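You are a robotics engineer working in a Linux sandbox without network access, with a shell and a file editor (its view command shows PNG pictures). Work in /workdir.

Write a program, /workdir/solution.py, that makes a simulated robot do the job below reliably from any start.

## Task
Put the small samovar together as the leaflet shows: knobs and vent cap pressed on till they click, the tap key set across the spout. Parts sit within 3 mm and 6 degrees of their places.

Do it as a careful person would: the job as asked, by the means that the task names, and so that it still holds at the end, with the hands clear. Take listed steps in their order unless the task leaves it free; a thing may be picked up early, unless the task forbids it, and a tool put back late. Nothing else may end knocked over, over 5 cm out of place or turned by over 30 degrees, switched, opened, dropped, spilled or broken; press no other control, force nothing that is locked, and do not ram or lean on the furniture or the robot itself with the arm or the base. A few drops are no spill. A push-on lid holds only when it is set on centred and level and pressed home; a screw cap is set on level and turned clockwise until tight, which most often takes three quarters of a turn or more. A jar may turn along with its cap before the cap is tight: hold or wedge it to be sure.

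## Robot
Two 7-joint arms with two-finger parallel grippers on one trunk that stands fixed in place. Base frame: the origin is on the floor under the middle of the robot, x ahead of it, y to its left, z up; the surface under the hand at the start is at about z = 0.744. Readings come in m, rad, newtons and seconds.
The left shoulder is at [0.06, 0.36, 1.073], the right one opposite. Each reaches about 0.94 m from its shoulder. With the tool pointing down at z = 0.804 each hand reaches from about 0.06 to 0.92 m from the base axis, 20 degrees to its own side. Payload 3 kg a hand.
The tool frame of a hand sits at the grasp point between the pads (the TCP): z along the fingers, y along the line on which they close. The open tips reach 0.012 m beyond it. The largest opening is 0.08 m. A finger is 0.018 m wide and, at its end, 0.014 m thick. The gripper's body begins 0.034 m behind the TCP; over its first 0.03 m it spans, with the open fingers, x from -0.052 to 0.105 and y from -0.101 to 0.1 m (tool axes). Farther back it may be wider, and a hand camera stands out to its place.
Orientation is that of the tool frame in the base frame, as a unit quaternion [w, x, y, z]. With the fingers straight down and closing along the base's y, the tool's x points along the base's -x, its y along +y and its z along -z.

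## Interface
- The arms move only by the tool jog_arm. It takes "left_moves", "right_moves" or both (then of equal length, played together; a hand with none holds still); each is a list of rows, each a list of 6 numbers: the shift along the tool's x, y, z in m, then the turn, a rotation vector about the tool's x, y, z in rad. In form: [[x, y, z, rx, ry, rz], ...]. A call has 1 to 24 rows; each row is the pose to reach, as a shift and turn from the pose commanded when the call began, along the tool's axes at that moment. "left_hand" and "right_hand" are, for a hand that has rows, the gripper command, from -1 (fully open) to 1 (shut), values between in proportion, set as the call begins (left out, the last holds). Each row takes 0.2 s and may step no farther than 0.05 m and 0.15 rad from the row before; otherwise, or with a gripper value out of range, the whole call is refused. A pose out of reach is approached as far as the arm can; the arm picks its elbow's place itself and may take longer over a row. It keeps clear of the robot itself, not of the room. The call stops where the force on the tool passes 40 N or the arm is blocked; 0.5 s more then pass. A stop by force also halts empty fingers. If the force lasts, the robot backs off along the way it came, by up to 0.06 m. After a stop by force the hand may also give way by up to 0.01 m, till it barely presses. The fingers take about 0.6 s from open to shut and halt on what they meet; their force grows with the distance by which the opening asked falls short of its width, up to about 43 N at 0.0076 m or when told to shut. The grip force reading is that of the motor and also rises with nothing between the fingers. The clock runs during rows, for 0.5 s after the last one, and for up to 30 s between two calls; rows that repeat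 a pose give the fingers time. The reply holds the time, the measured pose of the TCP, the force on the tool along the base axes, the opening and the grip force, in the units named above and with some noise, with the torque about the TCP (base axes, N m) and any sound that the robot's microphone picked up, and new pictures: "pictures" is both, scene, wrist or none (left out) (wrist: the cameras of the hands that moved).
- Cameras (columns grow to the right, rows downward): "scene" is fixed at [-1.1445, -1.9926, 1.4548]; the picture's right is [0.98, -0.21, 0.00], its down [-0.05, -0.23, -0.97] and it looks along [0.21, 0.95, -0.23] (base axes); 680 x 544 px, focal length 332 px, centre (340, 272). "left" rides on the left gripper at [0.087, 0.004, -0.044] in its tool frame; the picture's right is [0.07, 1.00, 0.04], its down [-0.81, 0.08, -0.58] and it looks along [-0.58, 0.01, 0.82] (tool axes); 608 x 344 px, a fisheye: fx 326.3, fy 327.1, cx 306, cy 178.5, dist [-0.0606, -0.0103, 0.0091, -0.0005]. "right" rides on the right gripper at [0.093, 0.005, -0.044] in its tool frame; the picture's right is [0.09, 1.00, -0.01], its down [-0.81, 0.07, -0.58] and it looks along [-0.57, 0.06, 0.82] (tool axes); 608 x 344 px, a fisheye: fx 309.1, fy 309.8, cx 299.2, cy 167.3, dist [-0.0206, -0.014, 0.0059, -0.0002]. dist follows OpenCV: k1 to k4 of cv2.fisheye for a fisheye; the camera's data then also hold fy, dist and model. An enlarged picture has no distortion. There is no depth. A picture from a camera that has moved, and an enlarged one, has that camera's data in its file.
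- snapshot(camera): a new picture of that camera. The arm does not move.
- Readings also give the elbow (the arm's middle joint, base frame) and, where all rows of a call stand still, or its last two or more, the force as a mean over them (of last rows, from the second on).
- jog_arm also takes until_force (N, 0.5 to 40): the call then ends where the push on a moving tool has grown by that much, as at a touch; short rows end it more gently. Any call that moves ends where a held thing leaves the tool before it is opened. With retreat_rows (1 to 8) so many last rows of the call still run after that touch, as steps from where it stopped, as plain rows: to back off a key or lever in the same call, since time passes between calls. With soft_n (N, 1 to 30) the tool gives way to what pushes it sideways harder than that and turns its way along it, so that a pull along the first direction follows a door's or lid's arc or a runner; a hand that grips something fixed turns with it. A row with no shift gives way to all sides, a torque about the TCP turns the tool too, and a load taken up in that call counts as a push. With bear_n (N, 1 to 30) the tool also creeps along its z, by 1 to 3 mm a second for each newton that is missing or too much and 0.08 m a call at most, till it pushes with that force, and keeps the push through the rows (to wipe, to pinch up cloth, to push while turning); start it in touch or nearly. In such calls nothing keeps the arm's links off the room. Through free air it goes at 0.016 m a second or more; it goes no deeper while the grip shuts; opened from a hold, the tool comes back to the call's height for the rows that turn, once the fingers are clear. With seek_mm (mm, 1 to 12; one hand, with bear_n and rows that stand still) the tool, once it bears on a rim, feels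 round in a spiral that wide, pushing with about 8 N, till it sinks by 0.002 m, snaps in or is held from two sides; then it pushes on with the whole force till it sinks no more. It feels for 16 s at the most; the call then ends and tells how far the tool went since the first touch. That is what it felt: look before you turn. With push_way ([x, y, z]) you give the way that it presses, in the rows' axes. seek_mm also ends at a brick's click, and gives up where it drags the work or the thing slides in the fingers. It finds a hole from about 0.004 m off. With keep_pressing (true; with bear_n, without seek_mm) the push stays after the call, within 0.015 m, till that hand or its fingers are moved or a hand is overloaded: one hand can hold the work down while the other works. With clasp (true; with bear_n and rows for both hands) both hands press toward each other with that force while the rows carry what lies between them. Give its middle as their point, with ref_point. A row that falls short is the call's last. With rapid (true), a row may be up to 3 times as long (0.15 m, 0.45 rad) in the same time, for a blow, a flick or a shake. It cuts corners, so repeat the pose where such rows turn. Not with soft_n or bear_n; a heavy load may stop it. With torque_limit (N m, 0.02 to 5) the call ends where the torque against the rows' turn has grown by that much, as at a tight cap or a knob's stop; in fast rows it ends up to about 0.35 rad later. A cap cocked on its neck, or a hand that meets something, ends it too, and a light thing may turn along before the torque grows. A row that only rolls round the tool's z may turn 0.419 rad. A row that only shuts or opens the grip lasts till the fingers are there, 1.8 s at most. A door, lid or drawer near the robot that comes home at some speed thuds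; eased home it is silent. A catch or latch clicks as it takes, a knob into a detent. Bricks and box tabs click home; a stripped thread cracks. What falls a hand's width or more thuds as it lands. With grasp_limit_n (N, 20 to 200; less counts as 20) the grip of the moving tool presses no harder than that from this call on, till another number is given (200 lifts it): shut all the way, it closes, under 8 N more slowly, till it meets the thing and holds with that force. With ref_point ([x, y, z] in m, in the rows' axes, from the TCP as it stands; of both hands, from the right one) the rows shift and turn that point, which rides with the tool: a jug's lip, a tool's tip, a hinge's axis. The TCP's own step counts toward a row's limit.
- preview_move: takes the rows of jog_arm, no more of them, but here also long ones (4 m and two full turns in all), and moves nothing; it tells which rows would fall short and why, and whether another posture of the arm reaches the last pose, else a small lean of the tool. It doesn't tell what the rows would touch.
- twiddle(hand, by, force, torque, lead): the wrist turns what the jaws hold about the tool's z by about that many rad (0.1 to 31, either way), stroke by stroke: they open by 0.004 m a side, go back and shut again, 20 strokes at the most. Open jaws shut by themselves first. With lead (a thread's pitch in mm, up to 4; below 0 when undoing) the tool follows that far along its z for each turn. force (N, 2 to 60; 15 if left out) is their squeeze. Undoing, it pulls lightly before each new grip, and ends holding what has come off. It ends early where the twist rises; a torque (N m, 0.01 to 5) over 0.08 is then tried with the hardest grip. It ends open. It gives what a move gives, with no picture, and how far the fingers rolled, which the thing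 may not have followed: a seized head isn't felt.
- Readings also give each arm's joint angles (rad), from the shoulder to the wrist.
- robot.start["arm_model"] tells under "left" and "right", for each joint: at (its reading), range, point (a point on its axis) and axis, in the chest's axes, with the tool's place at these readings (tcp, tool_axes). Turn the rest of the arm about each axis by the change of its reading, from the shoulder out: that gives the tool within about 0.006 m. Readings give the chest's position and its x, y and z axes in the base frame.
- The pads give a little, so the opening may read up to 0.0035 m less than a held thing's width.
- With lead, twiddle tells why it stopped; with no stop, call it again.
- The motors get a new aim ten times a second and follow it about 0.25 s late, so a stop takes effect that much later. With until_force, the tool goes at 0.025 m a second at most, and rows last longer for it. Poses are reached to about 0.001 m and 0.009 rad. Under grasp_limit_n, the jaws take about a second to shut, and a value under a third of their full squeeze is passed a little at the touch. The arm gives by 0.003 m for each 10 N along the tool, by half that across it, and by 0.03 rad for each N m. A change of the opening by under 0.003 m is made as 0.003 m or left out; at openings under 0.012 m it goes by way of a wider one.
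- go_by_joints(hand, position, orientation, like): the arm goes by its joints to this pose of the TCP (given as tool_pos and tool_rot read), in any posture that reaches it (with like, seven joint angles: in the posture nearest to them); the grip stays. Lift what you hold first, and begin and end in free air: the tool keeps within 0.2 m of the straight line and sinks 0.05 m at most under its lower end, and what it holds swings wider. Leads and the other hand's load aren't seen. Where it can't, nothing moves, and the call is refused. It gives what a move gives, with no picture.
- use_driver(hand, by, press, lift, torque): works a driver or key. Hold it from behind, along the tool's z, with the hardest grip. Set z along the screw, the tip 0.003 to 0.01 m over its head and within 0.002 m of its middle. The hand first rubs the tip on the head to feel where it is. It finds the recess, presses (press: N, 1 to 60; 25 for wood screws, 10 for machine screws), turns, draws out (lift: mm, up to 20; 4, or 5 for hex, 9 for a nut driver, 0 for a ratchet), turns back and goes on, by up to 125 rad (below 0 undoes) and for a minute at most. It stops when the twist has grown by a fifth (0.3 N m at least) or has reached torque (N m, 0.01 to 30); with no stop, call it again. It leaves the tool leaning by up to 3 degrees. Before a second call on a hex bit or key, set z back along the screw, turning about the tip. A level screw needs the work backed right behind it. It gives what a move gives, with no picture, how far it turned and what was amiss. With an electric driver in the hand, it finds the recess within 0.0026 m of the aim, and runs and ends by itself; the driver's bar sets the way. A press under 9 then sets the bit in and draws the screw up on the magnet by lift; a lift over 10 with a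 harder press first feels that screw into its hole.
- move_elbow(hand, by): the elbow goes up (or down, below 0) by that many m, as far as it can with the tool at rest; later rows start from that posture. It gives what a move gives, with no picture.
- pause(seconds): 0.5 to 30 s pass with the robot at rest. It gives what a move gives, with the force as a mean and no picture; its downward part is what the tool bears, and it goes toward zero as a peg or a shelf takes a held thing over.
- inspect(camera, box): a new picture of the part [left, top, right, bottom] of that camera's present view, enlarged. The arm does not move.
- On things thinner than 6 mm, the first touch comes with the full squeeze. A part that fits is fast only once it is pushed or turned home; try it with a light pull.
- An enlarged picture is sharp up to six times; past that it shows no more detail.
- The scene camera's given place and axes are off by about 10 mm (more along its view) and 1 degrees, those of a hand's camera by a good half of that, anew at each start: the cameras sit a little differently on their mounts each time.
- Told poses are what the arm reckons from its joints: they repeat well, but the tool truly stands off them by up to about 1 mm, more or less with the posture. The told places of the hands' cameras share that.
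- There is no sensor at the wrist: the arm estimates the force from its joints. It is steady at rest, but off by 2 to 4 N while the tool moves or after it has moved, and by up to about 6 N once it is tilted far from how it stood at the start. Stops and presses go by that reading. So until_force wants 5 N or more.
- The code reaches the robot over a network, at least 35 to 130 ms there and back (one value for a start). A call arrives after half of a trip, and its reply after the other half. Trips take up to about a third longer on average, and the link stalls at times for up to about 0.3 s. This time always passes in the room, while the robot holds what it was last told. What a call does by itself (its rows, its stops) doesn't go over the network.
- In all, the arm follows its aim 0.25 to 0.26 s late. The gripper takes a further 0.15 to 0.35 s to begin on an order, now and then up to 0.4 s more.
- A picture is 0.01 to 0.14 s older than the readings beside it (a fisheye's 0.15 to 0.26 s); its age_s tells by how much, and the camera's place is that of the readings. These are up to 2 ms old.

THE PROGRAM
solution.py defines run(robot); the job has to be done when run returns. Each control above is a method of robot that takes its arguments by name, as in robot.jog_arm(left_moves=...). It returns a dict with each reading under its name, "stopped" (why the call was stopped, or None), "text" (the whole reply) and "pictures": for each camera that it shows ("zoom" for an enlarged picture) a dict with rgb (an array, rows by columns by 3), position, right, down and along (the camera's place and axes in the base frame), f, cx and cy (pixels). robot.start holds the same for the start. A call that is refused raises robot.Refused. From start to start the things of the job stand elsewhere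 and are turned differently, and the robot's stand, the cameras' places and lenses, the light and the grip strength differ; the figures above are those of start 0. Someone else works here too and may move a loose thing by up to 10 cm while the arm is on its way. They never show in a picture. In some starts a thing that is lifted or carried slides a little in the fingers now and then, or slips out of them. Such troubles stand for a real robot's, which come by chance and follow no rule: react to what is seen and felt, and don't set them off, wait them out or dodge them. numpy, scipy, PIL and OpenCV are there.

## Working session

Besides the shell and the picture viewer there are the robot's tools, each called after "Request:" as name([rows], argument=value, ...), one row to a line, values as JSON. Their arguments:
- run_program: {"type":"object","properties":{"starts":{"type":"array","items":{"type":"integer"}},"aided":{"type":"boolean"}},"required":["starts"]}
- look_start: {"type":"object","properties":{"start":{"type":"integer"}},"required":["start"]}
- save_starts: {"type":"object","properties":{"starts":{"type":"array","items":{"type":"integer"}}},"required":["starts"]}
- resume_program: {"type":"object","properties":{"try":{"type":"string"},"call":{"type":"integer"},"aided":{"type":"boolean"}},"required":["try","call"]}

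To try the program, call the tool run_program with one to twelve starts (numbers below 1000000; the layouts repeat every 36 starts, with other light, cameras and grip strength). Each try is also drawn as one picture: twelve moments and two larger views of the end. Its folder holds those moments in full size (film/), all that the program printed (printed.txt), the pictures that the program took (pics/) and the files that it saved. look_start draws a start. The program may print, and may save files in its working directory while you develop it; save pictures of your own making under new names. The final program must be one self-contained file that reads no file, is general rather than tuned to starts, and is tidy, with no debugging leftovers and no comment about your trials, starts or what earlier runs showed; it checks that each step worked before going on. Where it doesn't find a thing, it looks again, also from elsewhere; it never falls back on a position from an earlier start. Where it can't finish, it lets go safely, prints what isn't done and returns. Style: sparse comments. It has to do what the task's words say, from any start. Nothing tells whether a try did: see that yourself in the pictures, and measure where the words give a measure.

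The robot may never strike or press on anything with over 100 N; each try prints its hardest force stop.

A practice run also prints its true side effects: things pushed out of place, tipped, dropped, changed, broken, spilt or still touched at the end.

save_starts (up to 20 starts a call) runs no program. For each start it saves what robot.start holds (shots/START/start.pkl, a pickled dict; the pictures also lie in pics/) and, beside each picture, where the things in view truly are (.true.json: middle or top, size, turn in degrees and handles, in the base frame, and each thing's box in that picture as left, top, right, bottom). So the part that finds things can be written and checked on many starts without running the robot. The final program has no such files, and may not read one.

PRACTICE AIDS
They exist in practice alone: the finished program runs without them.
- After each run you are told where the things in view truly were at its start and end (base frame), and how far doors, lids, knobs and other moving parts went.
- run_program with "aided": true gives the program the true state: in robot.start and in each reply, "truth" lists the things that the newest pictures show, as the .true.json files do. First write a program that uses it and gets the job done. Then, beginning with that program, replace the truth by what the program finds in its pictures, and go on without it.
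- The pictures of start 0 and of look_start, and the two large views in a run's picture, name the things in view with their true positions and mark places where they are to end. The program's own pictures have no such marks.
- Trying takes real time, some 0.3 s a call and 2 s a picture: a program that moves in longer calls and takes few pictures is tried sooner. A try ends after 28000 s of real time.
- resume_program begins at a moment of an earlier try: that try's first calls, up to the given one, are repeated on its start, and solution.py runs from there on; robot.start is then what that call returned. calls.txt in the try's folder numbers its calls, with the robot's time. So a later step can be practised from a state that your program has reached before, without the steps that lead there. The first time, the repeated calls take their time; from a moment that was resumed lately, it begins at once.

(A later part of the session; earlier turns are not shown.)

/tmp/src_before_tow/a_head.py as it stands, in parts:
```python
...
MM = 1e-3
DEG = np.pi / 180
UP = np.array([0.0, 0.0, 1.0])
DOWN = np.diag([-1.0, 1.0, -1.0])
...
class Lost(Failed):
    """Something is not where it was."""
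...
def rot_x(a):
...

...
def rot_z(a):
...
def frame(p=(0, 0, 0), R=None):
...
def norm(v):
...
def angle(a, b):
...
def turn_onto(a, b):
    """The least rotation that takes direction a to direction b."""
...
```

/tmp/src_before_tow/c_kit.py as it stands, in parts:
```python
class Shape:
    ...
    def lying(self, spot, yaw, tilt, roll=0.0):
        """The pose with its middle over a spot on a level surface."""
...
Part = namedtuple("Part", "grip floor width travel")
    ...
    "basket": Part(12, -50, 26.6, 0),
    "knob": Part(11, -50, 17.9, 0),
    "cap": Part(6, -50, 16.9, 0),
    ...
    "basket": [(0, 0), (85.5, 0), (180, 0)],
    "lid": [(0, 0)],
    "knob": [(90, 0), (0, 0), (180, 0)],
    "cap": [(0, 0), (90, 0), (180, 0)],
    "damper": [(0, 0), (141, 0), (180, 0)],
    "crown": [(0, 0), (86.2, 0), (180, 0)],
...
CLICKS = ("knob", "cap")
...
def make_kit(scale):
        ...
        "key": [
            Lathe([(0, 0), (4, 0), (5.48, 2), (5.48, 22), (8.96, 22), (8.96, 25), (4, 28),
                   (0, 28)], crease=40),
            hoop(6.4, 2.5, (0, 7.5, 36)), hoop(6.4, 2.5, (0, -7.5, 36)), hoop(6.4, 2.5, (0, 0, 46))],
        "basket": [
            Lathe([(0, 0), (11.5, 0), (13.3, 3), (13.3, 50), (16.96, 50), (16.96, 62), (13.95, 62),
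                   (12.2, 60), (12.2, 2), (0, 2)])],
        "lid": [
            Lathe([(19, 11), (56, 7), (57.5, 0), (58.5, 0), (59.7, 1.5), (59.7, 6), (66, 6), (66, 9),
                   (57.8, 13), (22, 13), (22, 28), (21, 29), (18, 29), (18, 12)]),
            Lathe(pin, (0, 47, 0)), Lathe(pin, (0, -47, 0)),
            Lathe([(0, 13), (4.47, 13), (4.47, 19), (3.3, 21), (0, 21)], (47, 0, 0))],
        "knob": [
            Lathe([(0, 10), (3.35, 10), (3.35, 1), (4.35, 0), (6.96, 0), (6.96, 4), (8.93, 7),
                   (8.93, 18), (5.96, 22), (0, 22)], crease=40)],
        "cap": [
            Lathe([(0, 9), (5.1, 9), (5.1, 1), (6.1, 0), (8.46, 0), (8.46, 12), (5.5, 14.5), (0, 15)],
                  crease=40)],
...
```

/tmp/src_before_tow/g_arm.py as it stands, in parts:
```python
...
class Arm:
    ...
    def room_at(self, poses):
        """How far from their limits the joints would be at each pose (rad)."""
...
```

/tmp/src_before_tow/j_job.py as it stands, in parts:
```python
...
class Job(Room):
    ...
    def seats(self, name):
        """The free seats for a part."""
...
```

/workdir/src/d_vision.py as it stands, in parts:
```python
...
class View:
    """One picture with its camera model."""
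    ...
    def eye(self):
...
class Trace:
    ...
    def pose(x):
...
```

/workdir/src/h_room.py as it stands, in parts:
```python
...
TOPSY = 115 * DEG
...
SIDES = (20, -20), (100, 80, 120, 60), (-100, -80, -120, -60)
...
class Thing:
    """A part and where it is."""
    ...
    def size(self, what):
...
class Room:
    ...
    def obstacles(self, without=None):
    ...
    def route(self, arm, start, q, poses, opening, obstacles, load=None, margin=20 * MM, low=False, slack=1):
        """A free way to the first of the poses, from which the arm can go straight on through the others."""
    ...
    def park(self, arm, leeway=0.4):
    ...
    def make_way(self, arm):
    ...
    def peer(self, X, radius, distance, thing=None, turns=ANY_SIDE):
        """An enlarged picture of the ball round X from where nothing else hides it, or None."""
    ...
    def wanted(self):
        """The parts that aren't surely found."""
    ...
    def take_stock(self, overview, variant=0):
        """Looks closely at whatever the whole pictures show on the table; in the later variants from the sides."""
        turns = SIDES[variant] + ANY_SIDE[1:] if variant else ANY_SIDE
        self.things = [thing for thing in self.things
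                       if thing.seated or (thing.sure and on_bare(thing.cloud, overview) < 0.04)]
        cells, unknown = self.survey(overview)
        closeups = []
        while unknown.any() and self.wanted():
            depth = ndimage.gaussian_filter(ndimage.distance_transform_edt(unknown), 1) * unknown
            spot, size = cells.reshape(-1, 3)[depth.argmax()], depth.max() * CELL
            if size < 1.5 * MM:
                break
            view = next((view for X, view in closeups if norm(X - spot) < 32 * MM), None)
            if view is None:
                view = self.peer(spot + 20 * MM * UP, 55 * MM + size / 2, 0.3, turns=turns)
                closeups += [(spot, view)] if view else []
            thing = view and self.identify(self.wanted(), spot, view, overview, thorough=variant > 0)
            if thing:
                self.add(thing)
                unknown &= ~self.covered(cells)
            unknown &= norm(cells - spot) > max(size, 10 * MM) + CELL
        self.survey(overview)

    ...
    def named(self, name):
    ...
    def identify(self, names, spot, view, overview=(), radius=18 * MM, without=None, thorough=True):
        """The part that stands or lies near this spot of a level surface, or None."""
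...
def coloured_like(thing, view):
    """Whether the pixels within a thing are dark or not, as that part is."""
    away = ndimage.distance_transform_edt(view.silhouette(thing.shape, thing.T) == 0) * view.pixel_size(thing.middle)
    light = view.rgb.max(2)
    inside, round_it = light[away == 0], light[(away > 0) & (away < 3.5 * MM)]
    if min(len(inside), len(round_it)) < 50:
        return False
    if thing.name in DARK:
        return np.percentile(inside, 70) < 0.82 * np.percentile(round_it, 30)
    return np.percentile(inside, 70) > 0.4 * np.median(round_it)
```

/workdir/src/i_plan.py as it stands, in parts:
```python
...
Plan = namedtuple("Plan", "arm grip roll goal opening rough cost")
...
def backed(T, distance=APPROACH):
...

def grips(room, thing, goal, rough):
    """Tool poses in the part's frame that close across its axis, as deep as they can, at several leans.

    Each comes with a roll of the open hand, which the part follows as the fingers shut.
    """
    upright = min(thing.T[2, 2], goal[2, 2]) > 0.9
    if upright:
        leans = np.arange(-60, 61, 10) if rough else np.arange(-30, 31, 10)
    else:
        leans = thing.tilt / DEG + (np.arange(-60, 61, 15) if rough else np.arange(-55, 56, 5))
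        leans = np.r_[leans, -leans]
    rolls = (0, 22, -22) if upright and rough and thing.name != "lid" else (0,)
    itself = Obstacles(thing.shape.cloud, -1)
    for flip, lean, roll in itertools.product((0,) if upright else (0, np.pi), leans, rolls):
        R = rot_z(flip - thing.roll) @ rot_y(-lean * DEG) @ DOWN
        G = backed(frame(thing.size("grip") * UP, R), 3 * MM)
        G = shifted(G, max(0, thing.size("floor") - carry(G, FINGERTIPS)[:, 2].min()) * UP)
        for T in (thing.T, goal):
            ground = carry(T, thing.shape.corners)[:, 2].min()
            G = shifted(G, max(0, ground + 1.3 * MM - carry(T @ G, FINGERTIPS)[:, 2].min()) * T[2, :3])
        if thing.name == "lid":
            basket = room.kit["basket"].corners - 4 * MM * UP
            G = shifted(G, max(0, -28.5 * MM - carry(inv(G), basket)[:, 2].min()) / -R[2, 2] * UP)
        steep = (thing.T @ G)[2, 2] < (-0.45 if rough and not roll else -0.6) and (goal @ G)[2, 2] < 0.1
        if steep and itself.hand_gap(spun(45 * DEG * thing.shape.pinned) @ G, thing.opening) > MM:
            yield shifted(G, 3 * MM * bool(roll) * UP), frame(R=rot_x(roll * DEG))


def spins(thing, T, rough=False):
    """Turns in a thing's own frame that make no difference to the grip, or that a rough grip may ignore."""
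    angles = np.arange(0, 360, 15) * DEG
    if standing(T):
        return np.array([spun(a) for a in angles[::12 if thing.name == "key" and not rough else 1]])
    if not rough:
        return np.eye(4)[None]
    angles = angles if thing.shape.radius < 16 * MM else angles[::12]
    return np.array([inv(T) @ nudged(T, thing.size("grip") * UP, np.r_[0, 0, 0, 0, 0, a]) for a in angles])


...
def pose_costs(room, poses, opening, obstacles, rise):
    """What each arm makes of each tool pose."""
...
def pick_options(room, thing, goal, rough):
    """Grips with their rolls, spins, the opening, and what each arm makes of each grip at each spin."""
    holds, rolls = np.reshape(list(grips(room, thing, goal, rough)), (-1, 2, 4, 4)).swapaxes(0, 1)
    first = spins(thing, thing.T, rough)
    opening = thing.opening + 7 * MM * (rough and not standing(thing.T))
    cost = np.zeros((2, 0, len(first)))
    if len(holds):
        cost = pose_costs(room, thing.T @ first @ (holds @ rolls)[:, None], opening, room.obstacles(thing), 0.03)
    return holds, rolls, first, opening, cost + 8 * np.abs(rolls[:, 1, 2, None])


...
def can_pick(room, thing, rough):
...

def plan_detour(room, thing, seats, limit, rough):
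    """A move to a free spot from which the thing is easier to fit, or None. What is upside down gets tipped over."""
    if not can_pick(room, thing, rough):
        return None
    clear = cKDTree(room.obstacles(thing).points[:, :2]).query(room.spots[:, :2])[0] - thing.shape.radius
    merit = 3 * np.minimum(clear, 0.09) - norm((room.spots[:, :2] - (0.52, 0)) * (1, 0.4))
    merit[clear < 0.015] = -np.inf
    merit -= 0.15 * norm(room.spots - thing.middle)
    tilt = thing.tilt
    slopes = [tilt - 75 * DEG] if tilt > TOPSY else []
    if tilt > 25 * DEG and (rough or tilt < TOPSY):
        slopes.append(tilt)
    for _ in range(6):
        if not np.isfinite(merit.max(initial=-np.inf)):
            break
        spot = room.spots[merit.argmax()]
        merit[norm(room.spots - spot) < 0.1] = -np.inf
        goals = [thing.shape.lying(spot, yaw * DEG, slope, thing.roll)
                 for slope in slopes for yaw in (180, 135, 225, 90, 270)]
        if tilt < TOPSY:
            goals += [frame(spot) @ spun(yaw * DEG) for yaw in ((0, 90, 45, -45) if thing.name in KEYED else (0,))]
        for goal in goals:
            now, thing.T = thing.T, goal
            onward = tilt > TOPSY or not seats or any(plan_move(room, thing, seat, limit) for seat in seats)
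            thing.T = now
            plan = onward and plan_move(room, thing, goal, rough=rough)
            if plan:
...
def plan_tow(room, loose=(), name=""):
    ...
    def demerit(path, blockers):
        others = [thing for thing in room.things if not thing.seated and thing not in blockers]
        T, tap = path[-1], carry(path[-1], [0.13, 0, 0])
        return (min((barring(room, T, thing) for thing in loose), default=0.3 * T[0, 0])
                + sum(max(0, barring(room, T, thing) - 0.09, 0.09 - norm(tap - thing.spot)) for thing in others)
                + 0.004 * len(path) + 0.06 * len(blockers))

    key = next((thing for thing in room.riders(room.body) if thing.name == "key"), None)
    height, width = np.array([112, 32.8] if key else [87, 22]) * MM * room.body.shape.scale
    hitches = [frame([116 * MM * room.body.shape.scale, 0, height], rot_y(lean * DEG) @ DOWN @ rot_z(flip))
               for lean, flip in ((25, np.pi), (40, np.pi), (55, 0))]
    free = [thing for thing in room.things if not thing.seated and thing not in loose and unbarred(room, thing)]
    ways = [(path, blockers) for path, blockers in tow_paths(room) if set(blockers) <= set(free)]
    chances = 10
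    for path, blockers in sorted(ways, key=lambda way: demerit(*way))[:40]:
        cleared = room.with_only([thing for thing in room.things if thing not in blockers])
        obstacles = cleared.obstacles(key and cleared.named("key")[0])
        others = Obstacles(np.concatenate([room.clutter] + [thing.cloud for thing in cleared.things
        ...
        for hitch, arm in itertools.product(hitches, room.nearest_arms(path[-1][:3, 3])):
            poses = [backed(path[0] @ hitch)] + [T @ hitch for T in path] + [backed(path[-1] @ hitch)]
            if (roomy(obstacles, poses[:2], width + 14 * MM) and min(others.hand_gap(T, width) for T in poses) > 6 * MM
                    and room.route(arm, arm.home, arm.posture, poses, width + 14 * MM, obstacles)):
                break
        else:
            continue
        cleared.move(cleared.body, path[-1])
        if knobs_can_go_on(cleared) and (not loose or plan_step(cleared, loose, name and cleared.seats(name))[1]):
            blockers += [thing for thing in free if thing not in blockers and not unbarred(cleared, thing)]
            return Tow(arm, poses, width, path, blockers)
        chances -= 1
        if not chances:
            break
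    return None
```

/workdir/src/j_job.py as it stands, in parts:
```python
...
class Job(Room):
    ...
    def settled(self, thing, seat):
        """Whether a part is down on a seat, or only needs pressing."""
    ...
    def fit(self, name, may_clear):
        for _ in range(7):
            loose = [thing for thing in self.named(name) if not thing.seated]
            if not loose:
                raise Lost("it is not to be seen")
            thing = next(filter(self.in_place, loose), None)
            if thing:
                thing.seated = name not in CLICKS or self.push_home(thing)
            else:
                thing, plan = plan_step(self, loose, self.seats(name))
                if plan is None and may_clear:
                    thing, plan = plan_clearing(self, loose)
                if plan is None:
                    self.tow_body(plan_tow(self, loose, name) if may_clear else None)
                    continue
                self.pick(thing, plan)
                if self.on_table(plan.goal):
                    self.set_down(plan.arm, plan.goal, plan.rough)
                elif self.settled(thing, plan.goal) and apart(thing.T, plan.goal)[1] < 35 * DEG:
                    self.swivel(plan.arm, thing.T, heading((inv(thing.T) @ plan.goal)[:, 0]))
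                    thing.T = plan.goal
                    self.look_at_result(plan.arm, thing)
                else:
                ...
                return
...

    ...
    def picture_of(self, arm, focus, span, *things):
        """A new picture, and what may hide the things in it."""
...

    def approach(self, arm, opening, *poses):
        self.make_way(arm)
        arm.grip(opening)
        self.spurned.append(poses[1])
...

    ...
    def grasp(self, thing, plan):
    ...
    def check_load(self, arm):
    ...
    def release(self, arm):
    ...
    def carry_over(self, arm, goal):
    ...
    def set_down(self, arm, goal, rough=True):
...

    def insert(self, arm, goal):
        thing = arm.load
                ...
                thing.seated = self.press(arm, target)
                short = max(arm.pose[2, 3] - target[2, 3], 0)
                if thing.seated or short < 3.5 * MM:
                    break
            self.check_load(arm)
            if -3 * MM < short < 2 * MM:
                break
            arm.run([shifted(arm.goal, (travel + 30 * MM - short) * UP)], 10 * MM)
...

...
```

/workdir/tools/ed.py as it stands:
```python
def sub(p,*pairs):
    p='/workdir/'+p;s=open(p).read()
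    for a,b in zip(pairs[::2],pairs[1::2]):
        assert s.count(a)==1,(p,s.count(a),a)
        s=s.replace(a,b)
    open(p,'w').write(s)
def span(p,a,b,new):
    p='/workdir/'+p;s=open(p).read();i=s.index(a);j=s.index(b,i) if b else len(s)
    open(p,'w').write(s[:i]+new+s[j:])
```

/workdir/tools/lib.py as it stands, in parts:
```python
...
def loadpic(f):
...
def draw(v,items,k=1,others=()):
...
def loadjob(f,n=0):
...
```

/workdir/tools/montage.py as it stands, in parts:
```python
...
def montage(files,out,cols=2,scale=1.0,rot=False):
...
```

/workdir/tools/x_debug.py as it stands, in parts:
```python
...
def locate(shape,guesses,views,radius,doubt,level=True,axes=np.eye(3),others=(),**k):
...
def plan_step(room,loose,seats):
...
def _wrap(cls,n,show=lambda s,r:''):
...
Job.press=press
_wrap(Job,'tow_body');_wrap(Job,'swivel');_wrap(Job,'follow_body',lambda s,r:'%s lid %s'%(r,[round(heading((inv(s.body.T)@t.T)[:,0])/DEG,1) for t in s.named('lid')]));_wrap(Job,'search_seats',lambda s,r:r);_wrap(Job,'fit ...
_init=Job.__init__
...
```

View /workdir/view/a.png

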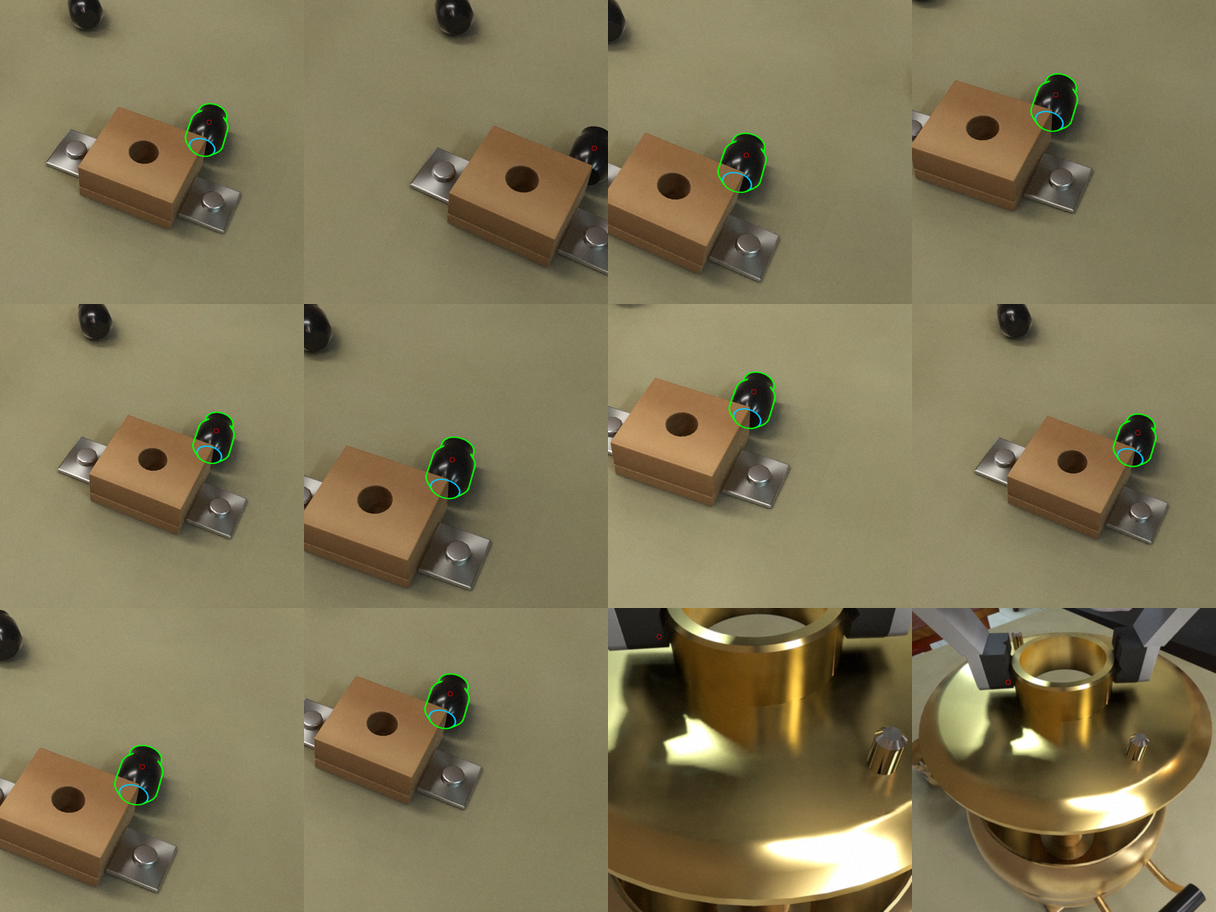

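```bash
cd /workdir/runs; for s in 58 43 50; do echo == $s; grep -B9 "tow_body $" 027_start$s/log.txt | grep "grasp\|until=22\|follow_body body\|tow" | cut -c1-150; done; cd ../tools; python - <<'E'
from ed import *
sub('src/h_room.py','0.82 * np.percentile(round_it, 30)','0.82 * np.percentile(round_it, 60 if thing.score > 0.75 else 30)',
'''            thing = view and self.identify(self.wanted(), spot, view, overview, thorough=variant > 0)
''','''            thing = view and self.identify(self.wanted(), spot, view, overview, 15 * MM + size / 3, None, variant > 0)
            if thing and not thing.sure:
                view = self.peer(thing.middle, thing.shape.radius + 30 * MM, 0.25, thing, SIDES[1] + SIDES[2])
                again = view and self.identify(self.wanted(), thing.spot, view, overview, thorough=False)
                thing = max(thing, again or thing, key=lambda thing: thing.score)
''')
sub('src/c_kit.py','"damper": [(0, 0), (141, 0), (180, 0)]','"damper": [(0, 0), (50, 0), (129.5, 0)]','"lid": [(0, 0)],','"lid": [(0, 0), (180, 0)],')
sub('src/i_plan.py','slopes = [tilt - 75 * DEG] if','slopes = [tilt - 75 * DEG, tilt - 63 * DEG] if')
sub('src/j_job.py','''                short = max(arm.pose[2, 3] - target[2, 3], 0)
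                if thing.seated or short < 3.5 * MM:
                    break
            self.check_load(arm)
            if -3 * MM < short < 2 * MM:
''','''                short = max(arm.pose[2, 3] - target[2, 3], 0)
                if thing.seated or short < 3.5 * MM:
                    break
            self.check_load(arm)
            if -3 * MM < short < 3.5 * MM:
''')
E
cat > t35.py <<'E'
from lib import *
ims=[]
for d,ps,X in (('027_start45',(266,),(0.629,0.166)),('027_start46',(205,321),(0.696,0.107)),('027_start49',(219,),(0.784,0.1))):
  j=loadjob(f'../runs/{d}/end.pkl')
  for p in ps:
    v=View(loadpic(f'../runs/{d}/pics/{p}_zoom.png'),j.arms[0].camera)
    r=j.identify(['lid'],np.r_[X,j.table],v,thorough=False);print(r and (r.score,r.middle,r.tilt),j.body.shape.scale)
    ims.append(draw(v,[(r.shape,r.T)] if r else [(j.kit['lid'],j.kit['lid'].lying(np.r_[X,j.table],0,np.pi))]))
montage(ims,'/workdir/view/a.png',2,1,True)
E
python t35.py
```

```text
== 58
[95 243s]     jog l grasp=45 [0.6089, -0.194, 0.8254] F [-0.2, 0.6, -2.6] w 0.0211 30.0 
[102 258s]   fit001 follow_body body sup 0.81 d=[ 28.4 -15.1   0. ] r=[-0.   0.  20.3]
[102 258s] tow_body 
[108 310s]     jog r grasp=45 [0.4439, -0.0046, 0.8256] F [-0.7, 2.3, 4.2] w 0.0211 30.2 
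[115 324s]   fit002 follow_body body sup 0.84 d=[ 14.6 -17.2  -0. ] r=[-0.  -0.   8.6]
[115 324s] tow_body 
== 43
[720 1751s]   fit036 follow_body body sup 0.71 d=[-0.   0.1 -0. ] r=[-0.  0. 20.]
[736 1806s]     jog l grasp=45 [0.6489, 0.1268, 0.8577] F [1.1, 0.6, 0.4] w 0.032 38.0 
[743 1823s]   fit037 follow_body body sup 0.65 d=[ 5.8 -1.8 -0. ] r=[-0.   0.  17.9]
[743 1823s] tow_body 
== 50
[418 1008s]     jog l grasp=45 [0.6629, 0.1578, 0.785] F [1.5, 0.3, 2.3] w 0.0464 35.0 
[437 1076s]     jog l grasp=45 [0.5712, -0.0673, 0.8663] F [-1.0, -0.8, 2.8] w 0.0338 35.3 
[444 1091s]   fit018 follow_body body sup 0.76 d=[ 7.5  2.1 -0. ] r=[-0.   0.  17.5]
[444 1091s] tow_body 
(np.float64(0.7354231801290144), array([0.6302, 0.166 , 0.7515]), np.float64(3.14156756998222)) 0.9313752633189722
(np.float64(0.696483431354307), array([0.6965, 0.1074, 0.7515]), np.float64(3.1415658140295823)) 0.9288552667499534
(np.float64(0.722345293350357), array([0.696 , 0.1078, 0.7515]), np.float64(3.141570817322222)) 0.9288552667499534
None 0.9392951414024724
```

View /workdir/view/a.png

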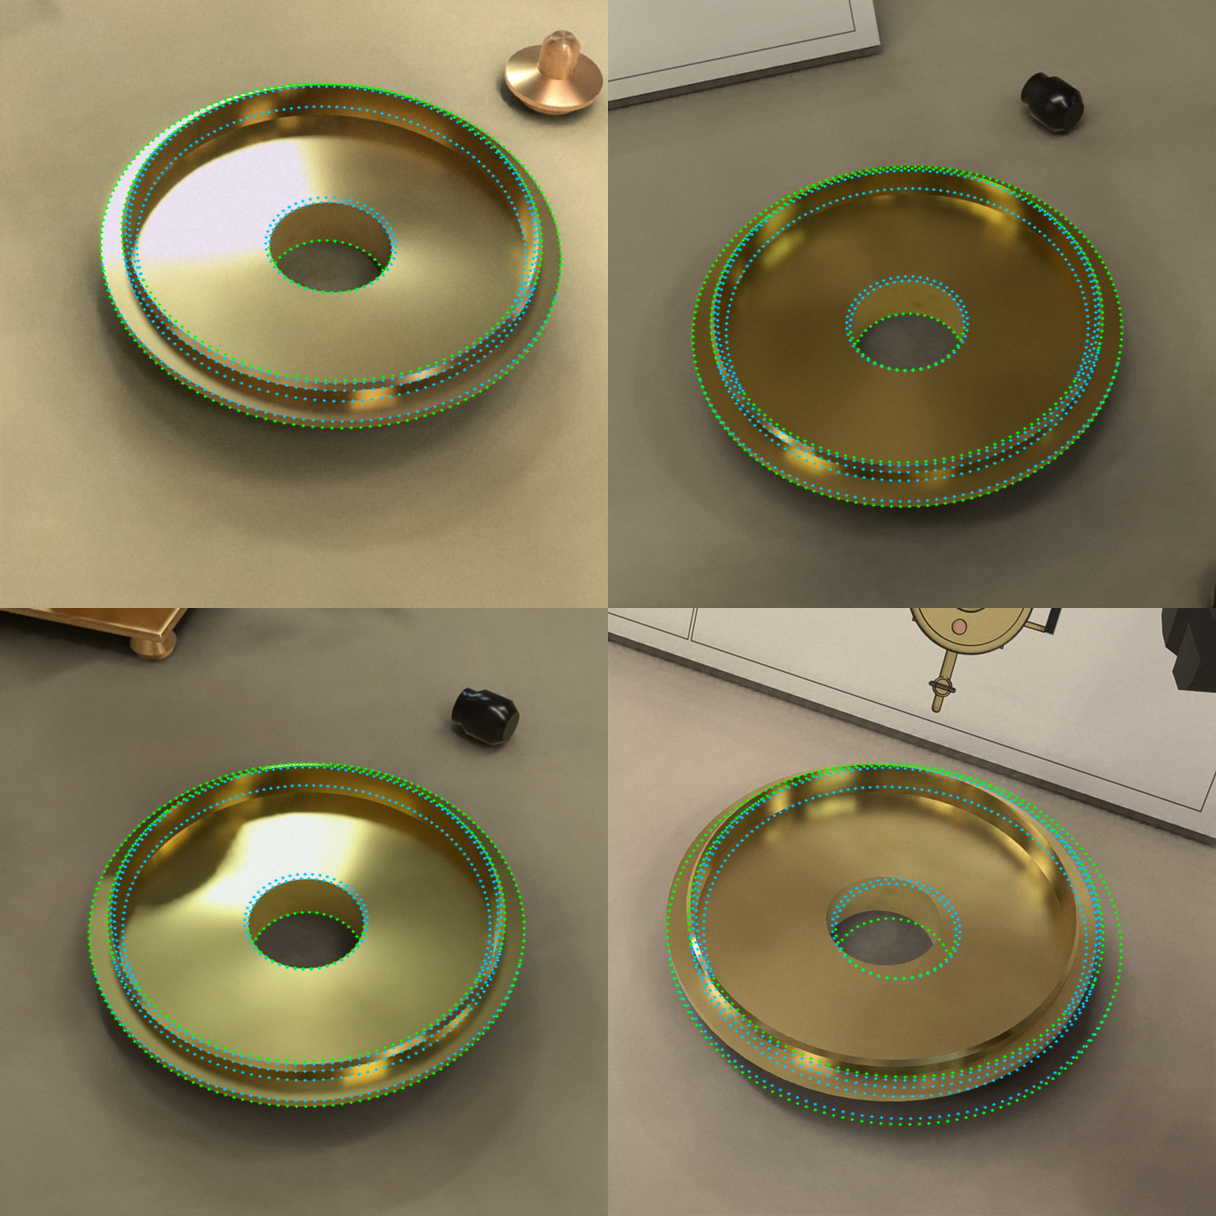

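```bash
cd /workdir/tools; sed -n 1,45p ../src/b_lathe.py; cat > t36.py <<'E'
from lib import *
j=loadjob('../runs/027_start46/end.pkl');ob=j.obstacles()
for x,z in((0.42,0.4),(0.5,0.4),(0.58,0.42)):
  for arm in j.arms:
    out=[]
    for roll in range(-135,181,45):
        T=frame([x,0,j.table+z],rot_x(-arm.side*np.pi/2)@DOWN@rot_z(roll*DEG))
        r=j.route(arm,arm.home,arm.posture,(backed(T,0.08),T),0.05,ob)
        out.append('%d:%.2f%s'%(roll,arm.room_at(T[None])[0],'-' if not r else 'ok' if r.swing is None else 'sw'))
    print(x,arm.name,T[:3,2].round(),*out)
E
python t36.py
```

```text
# ---------------------------------------------------------------- shapes

class Lathe:
    """A solid of revolution. The profile runs anticlockwise in (radius, height), in mm."""

    def __init__(self, profile, at=(0, 0, 0), R=None, crease=35):
        p = np.array(profile, float) * MM
        self.T = frame(np.array(at) * MM, R)
        self.Ti = inv(self.T)
        self.a, self.b = p, np.roll(p, -1, 0)
        d = unit(self.b - self.a)
        self.n = np.c_[d[:, 1], -d[:, 0]]
        before = np.roll(d, 1, 0)
        self.convex = before[:, 0] * d[:, 1] - before[:, 1] * d[:, 0] > 0
        self.sharp = (before * d).sum(1) < np.cos(crease * DEG)
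        self.face = self.a[:, 0] + self.b[:, 0] > 0

    def edges(self, eye, step):
        """Points, tangents and an outline flag for the edges that face the eye."""
        e = carry(self.Ti, eye)
        rho, phi = np.hypot(e[0], e[1]), heading(e)
        amp = self.n[:, 0] * rho
        off = self.n[:, 1] * (e[2] - self.a[:, 1]) - self.n[:, 0] * self.a[:, 0]
        count = np.ceil(2 * np.pi * self.a[:, 0] / step).astype(int)
        i, t = spread(count)
        t = 2 * np.pi * t
        here = amp[i] * np.cos(t) + off[i] > 0
        before = amp[i - 1] * np.cos(t) + off[i - 1] > 0
        outline = (here != before) & self.convex[i]
        keep = outline | (here & before & self.sharp[i])
        i, t, outline = i[keep], t[keep] + phi, outline[keep]
        rings = revolve(self.a[i], t)
        along_rings = np.c_[-np.sin(t), np.cos(t), 0 * t]

        grazed = self.face & (np.abs(off) < np.abs(amp))
        i, u = spread(np.round(norm(self.b - self.a) / step + 0.2).astype(int) * grazed)
        t = np.arccos(-off[i] / amp[i])
        i, u, t = np.r_[i, i], np.r_[u, u], phi + np.r_[t, -t]
        d = self.b[i] - self.a[i]
        flanks = revolve(self.a[i] + u[:, None] * d, t)
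        tangents = np.r_[along_rings, revolve(unit(d), t)] @ self.T[:3, :3].T
        return carry(self.T, np.r_[rings, flanks]), tangents, np.r_[outline, np.ones(len(t), bool)]

    def hides(self, X, eye, skip=0.5 * MM):
        """Whether the solid lies between each point and the eye."""
0.42 left [ 0. -1. -0.] -135:-1.00- -90:0.45ok -45:0.45ok 0:0.45ok 45:0.46ok 90:0.46ok 135:0.46ok 180:-0.33-
0.42 right [ 0.  1. -0.] -135:0.46ok -90:0.46ok -45:0.46ok 0:0.46ok 45:0.45ok 90:0.45ok 135:-1.00- 180:-0.36sw
0.5 left [ 0. -1. -0.] -135:-1.00- -90:0.68ok -45:0.68ok 0:0.68ok 45:0.68ok 90:0.68ok 135:0.52ok 180:-0.26-
0.5 right [ 0.  1. -0.] -135:0.52ok -90:0.68ok -45:0.68ok 0:0.68ok 45:0.68ok 90:0.68ok 135:-1.00- 180:-0.27-
0.58 left [ 0. -1. -0.] -135:-0.94- -90:0.94ok -45:0.94ok 0:0.94ok 45:0.94ok 90:0.94ok 135:0.62ok 180:-0.16-
0.58 right [ 0.  1. -0.] -135:0.63ok -90:0.94ok -45:0.94ok 0:0.94ok 45:0.94ok 90:0.94ok 135:-0.93- 180:-0.15-
```

```bash
cd /workdir/tools; python - <<'E'
from ed import *
sub('src/c_kit.py','''[(19, 11), (56, 7), (57.5, 0), (58.5, 0), (59.7, 1.5), (59.7, 6), (66, 6), (66, 9),
                   (57.8, 13), (22, 13), (22, 28), (21, 29), (18, 29), (18, 12)]''','''[(18, 11.5), (57, 10), (57, 0), (58.5, 0), (59.7, 1.5), (59.7, 6), (66, 6), (66, 9),
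                   (57.8, 13), (22, 13), (22, 28), (21, 29), (18, 29)]''',
'''    "knob": Part(11, -50, 17.9, 0),''','''    "lid": Part(10, -50, 50, 0),
    "knob": Part(11, -50, 17.9, 0),''')
sub('src/i_plan.py','''    upright = min(thing.T[2, 2], goal[2, 2]) > 0.9
''','''    if upturned_lid(thing):
        between_hole_and_rim = np.array([0, 41 * MM * thing.shape.scale, thing.size("grip")])
        yield from ((frame(between_hole_and_rim, rot_z(flip)), np.eye(4)) for flip in (0, np.pi))
        return
    upright = min(thing.T[2, 2], goal[2, 2]) > 0.9
''','''def grips(room, thing, goal, rough):''','''def upturned_lid(thing):
    return thing.name == "lid" and thing.tilt > TOPSY


def goals_for(room, name):
    """Where a part goes next: to a seat or, if it is the lid upside down, up on edge between the arms."""
    if any(map(upturned_lid, room.named(name))):
        return [frame([0.54, 0, room.table + 0.42], rot_x(-arm.side * np.pi / 2) @ DOWN) for arm in room.arms]
    return room.seats(name)


def grips(room, thing, goal, rough):''','''    if thing.name == "lid":
        between_pins''','''    if thing.name == "lid" and not upturned_lid(thing):
        between_pins''','name and cleared.seats(name)','name and goals_for(cleared, name)')
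span('src/i_plan.py','def plan_detour(','        goals = [thing.shape.lying(','''def free_spots(room, thing):
    """Handy spots on the table with room for a thing, best first."""
    clear = cKDTree(room.obstacles(thing).points[:, :2]).query(room.spots[:, :2])[0] - thing.shape.radius
    merit = 3 * np.minimum(clear, 0.09) - norm((room.spots[:, :2] - (0.52, 0)) * (1, 0.4))
    merit[clear < 0.015] = -np.inf
    merit -= 0.15 * norm(room.spots - thing.middle)
    while np.isfinite(merit.max(initial=-np.inf)):
        spot = room.spots[merit.argmax()]
        merit[norm(room.spots - spot) < 0.1] = -np.inf
        yield spot


def plan_detour(room, thing, seats, limit, rough):
    """A move to a free spot from which the thing is easier to fit, or None. What is upside down gets tipped over."""
    if not can_pick(room, thing, rough):
        return None
    tilt = thing.tilt
    slopes = [tilt - 75 * DEG, tilt - 63 * DEG] if tilt > TOPSY and not upturned_lid(thing) else []
    if tilt > 25 * DEG and (rough or tilt < TOPSY):
        slopes.append(tilt)
    for spot in itertools.islice(free_spots(room, thing), 6):
''')
sub('src/j_job.py','plan_step(self, loose, self.seats(name))','plan_step(self, loose, goals_for(self, name))',
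'''                elif self.settled(thing, plan.goal) and''','''                elif upturned_lid(thing):
                    self.hand_over(plan.arm, plan.goal)
                elif self.settled(thing, plan.goal) and''',
'''    def insert(self, arm, goal):''','''    def hand_over(self, arm, goal):
        """Passes the lid to the other hand, which takes its collar and sets it down the right way up."""
        lid, other = arm.load, self.arms[arm is self.arms[0]]
        self.carry_over(arm, goal)
        lid.T = goal
        facing = rot_x(-other.side * np.pi / 2) @ DOWN @ rot_z(-other.side * np.pi / 2)
        grip = frame((lid.shape.height + MM) * UP, goal[:3, :3].T @ facing)
        self.approach(other, lid.opening, backed(goal @ grip), goal @ grip, alone=False)
        view, others = self.picture_of(other, lid.middle, lid.shape.radius + 12 * MM, lid)
        lid.T, support = locate(lid.shape, [goal], [view], 8 * MM, (3, 3, 3, 6, 0.1, 6), False, others=others)
        if support < 0.45:
            raise Lost("it is not seen in the fingers")
        lid.T = frame(lid.T[:3, 3], turn_onto(goal[:3, 2], lid.T[:3, 2]) @ goal[:3, :3])
        self.grasp(lid, Plan(other, grip, np.eye(4), None, lid.opening, False, 0))
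        self.release(arm)
        self.park(arm)
        spot = next(spot for spot in free_spots(self, lid) if spot[1] * other.side > -0.15)
        other.origin = frame(spot, DOWN @ grip[:3, :3].T)
        self.set_down(other, other.origin)

    def insert(self, arm, goal):''',
'''    def approach(self, arm, opening, *poses):
        self.make_way(arm)
''','''    def approach(self, arm, opening, *poses, alone=True):
        if alone:
            self.make_way(arm)
''')
sub('src/i_plan.py','[112, 32.8] if key else [87, 22]','[112, 32.8] if key else [93, 22]','frame([116 * MM','frame([115 * MM')
sub('tools/x_debug.py',"_wrap(Job,'tow_body');","_wrap(Job,'tow_body');_wrap(Job,'hand_over');")
E
sed -i 's/j.arms\[0\].camera/j.arms[int("49" in d)].camera/' t35.py; python t35.py; cat > t37.py <<'E'
from lib import *
for d,X in (('027_start45',(0.629,0.166)),('027_start46',(0.696,0.107)),('027_start49',(0.784,0.1))):
    j=loadjob(f'../runs/{d}/end.pkl');j.things=[t for t in j.things if t.name!='damper']
    j.clutter=j.clutter[(norm(j.clutter[:,:2]-X)>0.075)]
    t=Thing('lid',j.kit['lid'],j.kit['lid'].lying(np.r_[X,j.table],0,np.pi));j.things.append(t)
    t0=time.time();p=plan_step(j,[t],goals_for(j,'lid'))[1];print(p and (p.arm.name,p.cost,p.goal[:3,3],p.rough),time.time()-t0)
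    for a in j.arms: print((rot_x(-a.side * np.pi / 2) @ DOWN @ rot_z(-a.side * np.pi / 2))[:,0])
j=loadjob('../runs/027_start50/end.pkl');t=j.named('damper')[0]
p=plan_step(j,[t],j.seats('damper'))[1];print(p.arm.name,p.cost,p.rough,angle(p.goal[:3,2],UP)/DEG,angle((t.T@p.grip)[:3,2],-UP)/DEG,angle((p.goal@p.grip)[:3,2],-UP)/DEG)
t.T=t.shape.lying(t.spot,1,50*DEG)
p=plan_step(j,[t],j.seats('damper'))[1];print(p.arm.name,p.cost,p.rough,p.goal[:3,3],angle((t.T@p.grip)[:3,2],-UP)/DEG,angle((p.goal@p.grip)[:3,2],-UP)/DEG)
E
python t37.py
```

```text
(np.float64(0.7388493737718946), array([0.6302, 0.166 , 0.7515]), np.float64(3.14156304271779)) 0.9313752633189722
(np.float64(0.7251625770722139), array([0.6965, 0.1074, 0.7515]), np.float64(3.1415755909208363)) 0.9288552667499534
(np.float64(0.7357589884687298), array([0.696 , 0.1079, 0.7515]), np.float64(3.141569348321364)) 0.9288552667499534
(np.float64(0.7343768601287038), array([0.7833, 0.1018, 0.7544]), np.float64(3.1415768436263005)) 0.9392951414024724
('right', np.float64(4.098850328955586), array([0.54 , 0.   , 1.158]), False) 1.1238813400268555
[-0. -0.  1.]
[-0.  0.  1.]
('right', np.float64(4.165111510007703), array([0.54 , 0.   , 1.158]), False) 1.1628098487854004
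[-0. -0.  1.]
[-0.  0.  1.]
('left', np.float64(6.0862597411168915), array([0.54  , 0.    , 1.1608]), False) 5.912108898162842
[-0. -0.  1.]
[-0.  0.  1.]
left 2.6860576477780755 True 166.73949413052702 15.000000000524723 48.000000000103206
left 1.1920626134757282 False [ 0.6788 -0.0912  0.9839] 25.000000000149587 24.88216408676355
```

```bash
cd /workdir/tools; python - <<'E'
from ed import *
sub('src/i_plan.py','''    if not rough:
        return np.eye(4)[None]
    angles = angles if thing.shape.radius < 16 * MM else angles[::12]
''','''    if not rough or thing.name not in CLICKS:
        return np.eye(4)[None]
''','first = spins(thing, thing.T, rough)','first = spins(thing, thing.T, rough and abs(goal[2, 2] - thing.T[2, 2]) < 0.1)')
E
python t37.py | tail -2; cat t26.py
```

```text
right 1.2586563473962094 True 130.26050586869545 0.00011459665254114654 0.00011459665254114654
left 1.1920626134757282 False [ 0.6788 -0.0912  0.9839] 25.000000000149587 24.88216408676355
from lib import *
rng=np.random.default_rng(int(sys.argv[1]))
for f in sys.argv[2:]:
  for name in PARTS:
    for tilt,roll in RESTS[name]:
        if tilt==0 or roll<0 or (name,tilt)==('knob',90):continue
        j=loadjob(f'/workdir/runs/{f}/state.pkl');out=[];t0=time.time()
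        for n in STEPS[:STEPS.index(name)]:
            t=[t for t in j.named(n) if not t.seated][0];t.T=j.seats(n)[0];t.seated=True
        j.things=[t for t in j.things if t not in j.named(name)[1:]]
        t=j.named(name)[0];t.T=t.shape.lying(t.spot,rng.uniform(0,6.28),tilt*DEG,roll*DEG)
        for k in range(5):
            t,p=plan_step(j,[t],j.seats(name))
            if not p:out.append('NOPLAN %s'%t.middle[:2]);break
            det=j.on_table(p.goal)
            out.append('%s %s %.0f %.0f/%.0f>%.0f'%('ROUGH' if p.rough else 'det' if det else '',p.arm.name[0],p.cost,angle((t.T@p.grip)[:3,2],-UP)/DEG,angle((p.goal@p.grip)[:3,2],-UP)/DEG,angle(p.goal[:3,2],UP)/DEG))
            was=t.tilt;t.T=p.goal
            if not det:break
            if was>TOPSY and t.tilt<TOPSY:t.T=t.shape.lying(t.spot,heading(t.T[:,2]),0 if name=='damper' else [r for r,_ in RESTS[name] if 80<r<95][0]*DEG)
        print(f[-6:],name,tilt,'%.0fs'%(time.time()-t0),'; '.join(out),flush=True)
```

```bash
cd /workdir/tools; python - <<'E'
from lib import *
j=loadjob('../runs/027_start50/end.pkl');t=j.named('damper')[0];print(t.T[:3,2],can_pick(j,t,False),can_pick(j,t,True))
spot=next(free_spots(j,t))
for sl in (75,63):
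  for yaw in (180,90,0):
    goal=t.shape.lying(spot,yaw*DEG,t.tilt-sl*DEG,t.roll)
    holds,rolls,first,op,cost=pick_options(j,t,goal,False)
    last=spins(t,goal);pl=pose_costs(j,goal@last@holds[:,None],op,j.obstacles(t),0)
    print(sl,yaw,' '.join('%.0f/%.0f:%.0f,%.0f'%(angle((t.T@h)[:3,2],-UP)/DEG,angle((goal@h)[:3,2],-UP)/DEG,cost[:,k].min(),pl[:,k].min()) for k,h in enumerate(holds)))
E
```

```text
[ 0.7631 -0.0014 -0.6463] True True
75 180 50/25:inf,inf 45/30:inf,inf 40/35:inf,inf 35/40:inf,inf 30/45:inf,inf 25/50:inf,inf 20/55:inf,inf 15/60:inf,inf 10/65:inf,inf 5/70:0,inf 0/75:0,inf 5/80:0,inf 10/85:0,inf 15/90:0,inf 20/95:inf,inf 50/25:inf,inf 45/30:inf,inf 40/35:inf,inf 35/40:inf,inf 30/45:inf,inf 25/50:inf,inf 20/55:inf,inf 15/60:inf,inf 10/65:inf,inf 5/70:1,inf 0/75:1,inf 5/80:1,inf 10/85:1,inf 15/90:1,inf 20/95:1,inf
75 90 50/25:inf,inf 45/30:inf,inf 40/35:inf,inf 35/40:inf,inf 30/45:inf,inf 25/50:inf,inf 20/55:inf,inf 15/60:inf,inf 10/65:inf,inf 5/70:0,inf 0/75:0,inf 5/80:0,inf 10/85:0,inf 15/90:0,inf 20/95:inf,inf 50/25:inf,inf 45/30:inf,inf 40/35:inf,inf 35/40:inf,inf 30/45:inf,inf 25/50:inf,inf 20/55:inf,inf 15/60:inf,inf 10/65:inf,inf 5/70:1,inf 0/75:1,inf 5/80:1,inf 10/85:1,inf 15/90:1,inf 20/95:1,inf
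75 0 50/25:inf,inf 45/30:inf,inf 40/35:inf,inf 35/40:inf,inf 30/45:inf,inf 25/50:inf,inf 20/55:inf,inf 15/60:inf,inf 10/65:inf,inf 5/70:0,inf 0/75:0,inf 5/80:0,inf 10/85:0,inf 15/90:0,inf 20/95:inf,inf 50/25:inf,1 45/30:inf,2 40/35:inf,inf 35/40:inf,inf 30/45:inf,inf 25/50:inf,inf 20/55:inf,inf 15/60:inf,inf 10/65:inf,inf 5/70:1,inf 0/75:1,inf 5/80:1,inf 10/85:1,inf 15/90:1,inf 20/95:1,inf
63 180 50/13:inf,inf 45/18:inf,inf 40/23:inf,inf 35/28:inf,inf 30/33:inf,inf 25/38:inf,inf 20/43:inf,inf 15/48:inf,inf 10/53:inf,inf 5/58:0,inf 0/63:0,inf 5/68:0,inf 10/73:0,inf 15/78:0,inf 20/83:inf,inf 25/88:inf,inf 30/93:inf,inf 50/13:inf,inf 45/18:inf,inf 40/23:inf,inf 35/28:inf,inf 30/33:inf,inf 25/38:inf,inf 20/43:inf,inf 15/48:inf,inf 10/53:inf,inf 5/58:1,inf 0/63:1,inf 5/68:1,inf 10/73:1,inf 15/78:1,inf 20/83:1,inf 25/88:1,inf 30/93:2,inf
63 90 50/13:inf,inf 45/18:inf,inf 40/23:inf,inf 35/28:inf,inf 30/33:inf,inf 25/38:inf,inf 20/43:inf,inf 15/48:inf,inf 10/53:inf,inf 5/58:0,inf 0/63:0,inf 5/68:0,inf 10/73:0,inf 15/78:0,inf 20/83:inf,inf 25/88:inf,inf 30/93:inf,inf 50/13:inf,inf 45/18:inf,inf 40/23:inf,inf 35/28:inf,inf 30/33:inf,inf 25/38:inf,inf 20/43:inf,inf 15/48:inf,inf 10/53:inf,inf 5/58:1,inf 0/63:1,inf 5/68:1,inf 10/73:1,inf 15/78:1,inf 20/83:1,inf 25/88:1,inf 30/93:2,inf
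63 0 50/13:inf,0 45/18:inf,inf 40/23:inf,inf 35/28:inf,inf 30/33:inf,inf 25/38:inf,inf 20/43:inf,inf 15/48:inf,inf 10/53:inf,inf 5/58:0,inf 0/63:0,inf 5/68:0,inf 10/73:0,inf 15/78:0,inf 20/83:inf,inf 25/88:inf,inf 30/93:inf,inf 50/13:inf,1 45/18:inf,1 40/23:inf,1 35/28:inf,2 30/33:inf,2 25/38:inf,inf 20/43:inf,inf 15/48:inf,inf 10/53:inf,3 5/58:1,inf 0/63:1,inf 5/68:1,inf 10/73:1,inf 15/78:1,inf 20/83:1,inf 25/88:1,inf 30/93:2,inf
```

```bash
cd /workdir/tools; python - <<'E'
from ed import *
sub('src/i_plan.py','''                 for slope in slopes for yaw in (180, 135, 225, 90, 270)]''','''                 for slope in slopes for yaw in (180, 135, 225, 90, 270, 0, 45, -45)[:5 if slope == tilt else 8]]''')
sub('tools/t26.py','t,p=plan_step(j,[t],j.seats(name))','t,p=plan_step(j,[t],goals_for(j,name))')
E
export OMP_NUM_THREADS=1; (timeout 570 python t26.py 1 027_start50 027_start47 > /tmp/a.txt 2>&1 &  timeout 570 python t26.py 2 027_start45 027_start49 > /tmp/b.txt 2>&1; wait); cat /tmp/a.txt /tmp/b.txt
```

```text
tart50 key 80.5 0s  r 6 25/56>0
tart50 key 99.5 2s det r 4 30/30>99;  r 7 30/70>0
tart50 key 72.4 47s NOPLAN [ 0.6936 -0.2473]
tart50 basket 85.5 2s  l 6 20/66>0
tart50 basket 180 14s det l 2 25/50>105;  r 5 5/81>0
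tart50 lid 180 4s  l 6 0/90>90
tart50 knob 180 30s det l 4 50/25>105; det r 1 20/20>90;  l 5 20/70>0
tart50 cap 90 2s  l 5 20/70>0
tart50 cap 180 27s det r 2 25/50>105; det r 1 20/20>90;  l 5 20/70>0
tart50 damper 50 3s  r 2 25/25>0
tart50 damper 129.5 17s NOPLAN [ 0.7204 -0.2979]
tart50 crown 86.2 2s  r 2 35/51>0
tart50 crown 180 11s det r 6 45/30>105;  r 3 15/71>0
tart47 key 80.5 0s  r 4 25/56>0
tart47 key 99.5 2s det r 3 15/15>99;  l 6 45/55>0
tart47 key 72.4 3s det r 3 5/67>0;  l 1 30/30>0
tart47 basket 85.5 5s det r 2 10/10>86;  l 3 30/56>0
tart47 basket 180 9s det r 2 15/60>105;  r 3 40/46>0
tart47 lid 180 7s  l 6 0/90>90
tart47 knob 180 22s det l 5 25/50>105;  r 9 30/60>0
tart47 cap 90 6s ROUGH r 0 15/15>90;  l 6 40/50>0
tart47 cap 180 24s det r 6 25/50>105;  l 8 10/80>0
tart47 damper 50 0s NOPLAN [ 0.6724 -0.3081]
tart47 damper 129.5 0s NOPLAN [ 0.6724 -0.3081]
tart47 crown 86.2 2s  l 3 40/46>0
tart47 crown 180 9s det l 4 35/40>105;  r 2 35/51>0
tart45 key 80.5 0s  r 4 50/31>0
tart45 key 99.5 1s  r 7 40/60>0
tart45 key 72.4 3s det r 7 25/47>0;  r 1 20/20>0
tart45 basket 85.5 1s  l 5 20/66>0
tart45 basket 180 9s det l 1 35/40>105;  r 4 40/46>0
tart45 lid 180 7s  l 6 0/90>90
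tart45 knob 180 9s det l 2 25/50>105;  r 6 15/75>0
tart45 cap 90 2s  r 6 45/45>0
tart45 cap 180 8s det l 5 50/25>105;  r 5 15/75>0
tart45 damper 50 2s  r 2 10/40>0
tart45 damper 129.5 2s det r 3 25/50>54;  r 0 10/10>0
tart45 crown 86.2 5s det r 2 5/5>86;  l 3 45/41>0
tart45 crown 180 7s det r 1 35/40>105;  l 3 45/41>0
tart49 key 80.5 0s  r 3 50/31>0
tart49 key 99.5 0s NOPLAN [ 0.7147 -0.2778]
tart49 key 72.4 4s det r 3 40/32>0;  r 1 20/20>0
tart49 basket 85.5 4s det r 3 35/35>86;  r 4 20/66>0
tart49 basket 180 25s det l 2 25/50>105;  l 3 45/41>0
tart49 lid 180 8s  l 6 0/90>90
tart49 knob 180 11s det r 5 50/25>105;  r 5 15/75>0
tart49 cap 90 2s  l 5 25/65>0
tart49 cap 180 9s det l 5 50/25>105;  l 6 10/80>0
tart49 damper 50 2s  l 1 25/25>0
tart49 damper 129.5 2s det l 5 50/25>54;  r 0 0/0>0
tart49 crown 86.2 2s  r 3 15/71>0
tart49 crown 180 8s det r 1 40/35>105;  r 3 15/71>0
```

```bash
cd /workdir/tools; python - <<'E'
from ed import *
sub('src/i_plan.py','if not rough or thing.name not in CLICKS:','if not rough or thing.shape.radius > 22 * MM:')
sub('tools/t26.py',"        if tilt==0 or","        if name not in os.environ.get('N',name) or tilt==0 or")
E
export OMP_NUM_THREADS=1; N=damper timeout 570 python t26.py 1 027_start50 027_start47 027_start50 027_start47 027_start50 027_start47; cd ..; python tools/build.py x_debug.py; sed -n '134,140p' runs/027_start46/calls.txt | cut -c1-150
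```

```text
tart50 damper 50 3s  r 1 25/25>0
tart50 damper 129.5 29s ROUGH r 3 30/30>129; det l 3 25/50>54;  l 0 0/0>0
tart47 damper 50 3s  r 2 25/25>0
tart47 damper 129.5 54s ROUGH r 0 0/0>129; ROUGH r 0 0/0>129; ROUGH r 0 0/0>129; det l 4 50/25>54;  r 0 0/0>0
tart50 damper 50 3s  r 1 25/25>0
tart50 damper 129.5 5s det r 1 15/48>66;  l 0 0/0>0
tart47 damper 50 7s ROUGH r 0 0/0>50;  l 1 35/15>0
tart47 damper 129.5 66s ROUGH r 0 0/0>129; ROUGH r 0 0/0>129; ROUGH r 0 0/0>129; ROUGH r 0 0/0>129; ROUGH r 0 0/0>130
tart50 damper 50 3s  r 1 15/35>0
tart50 damper 129.5 73s ROUGH r 3 30/30>129; ROUGH r 2 30/30>129; ROUGH r 2 30/30>129; det l 3 25/50>55;  l 0 0/0>0
tart47 damper 50 7s ROUGH r 0 0/0>50;  r 1 30/20>0
tart47 damper 129.5 3s det r 5 25/50>54;  r 0 0/0>0
2247 lines
134 286.2 s jog_arm
135 287.7 s jog_arm
136 289.3 s jog_arm
137 290.4 s pause
138 292.9 s jog_arm
139 294.4 s jog_arm
140 295.5 s pause
```

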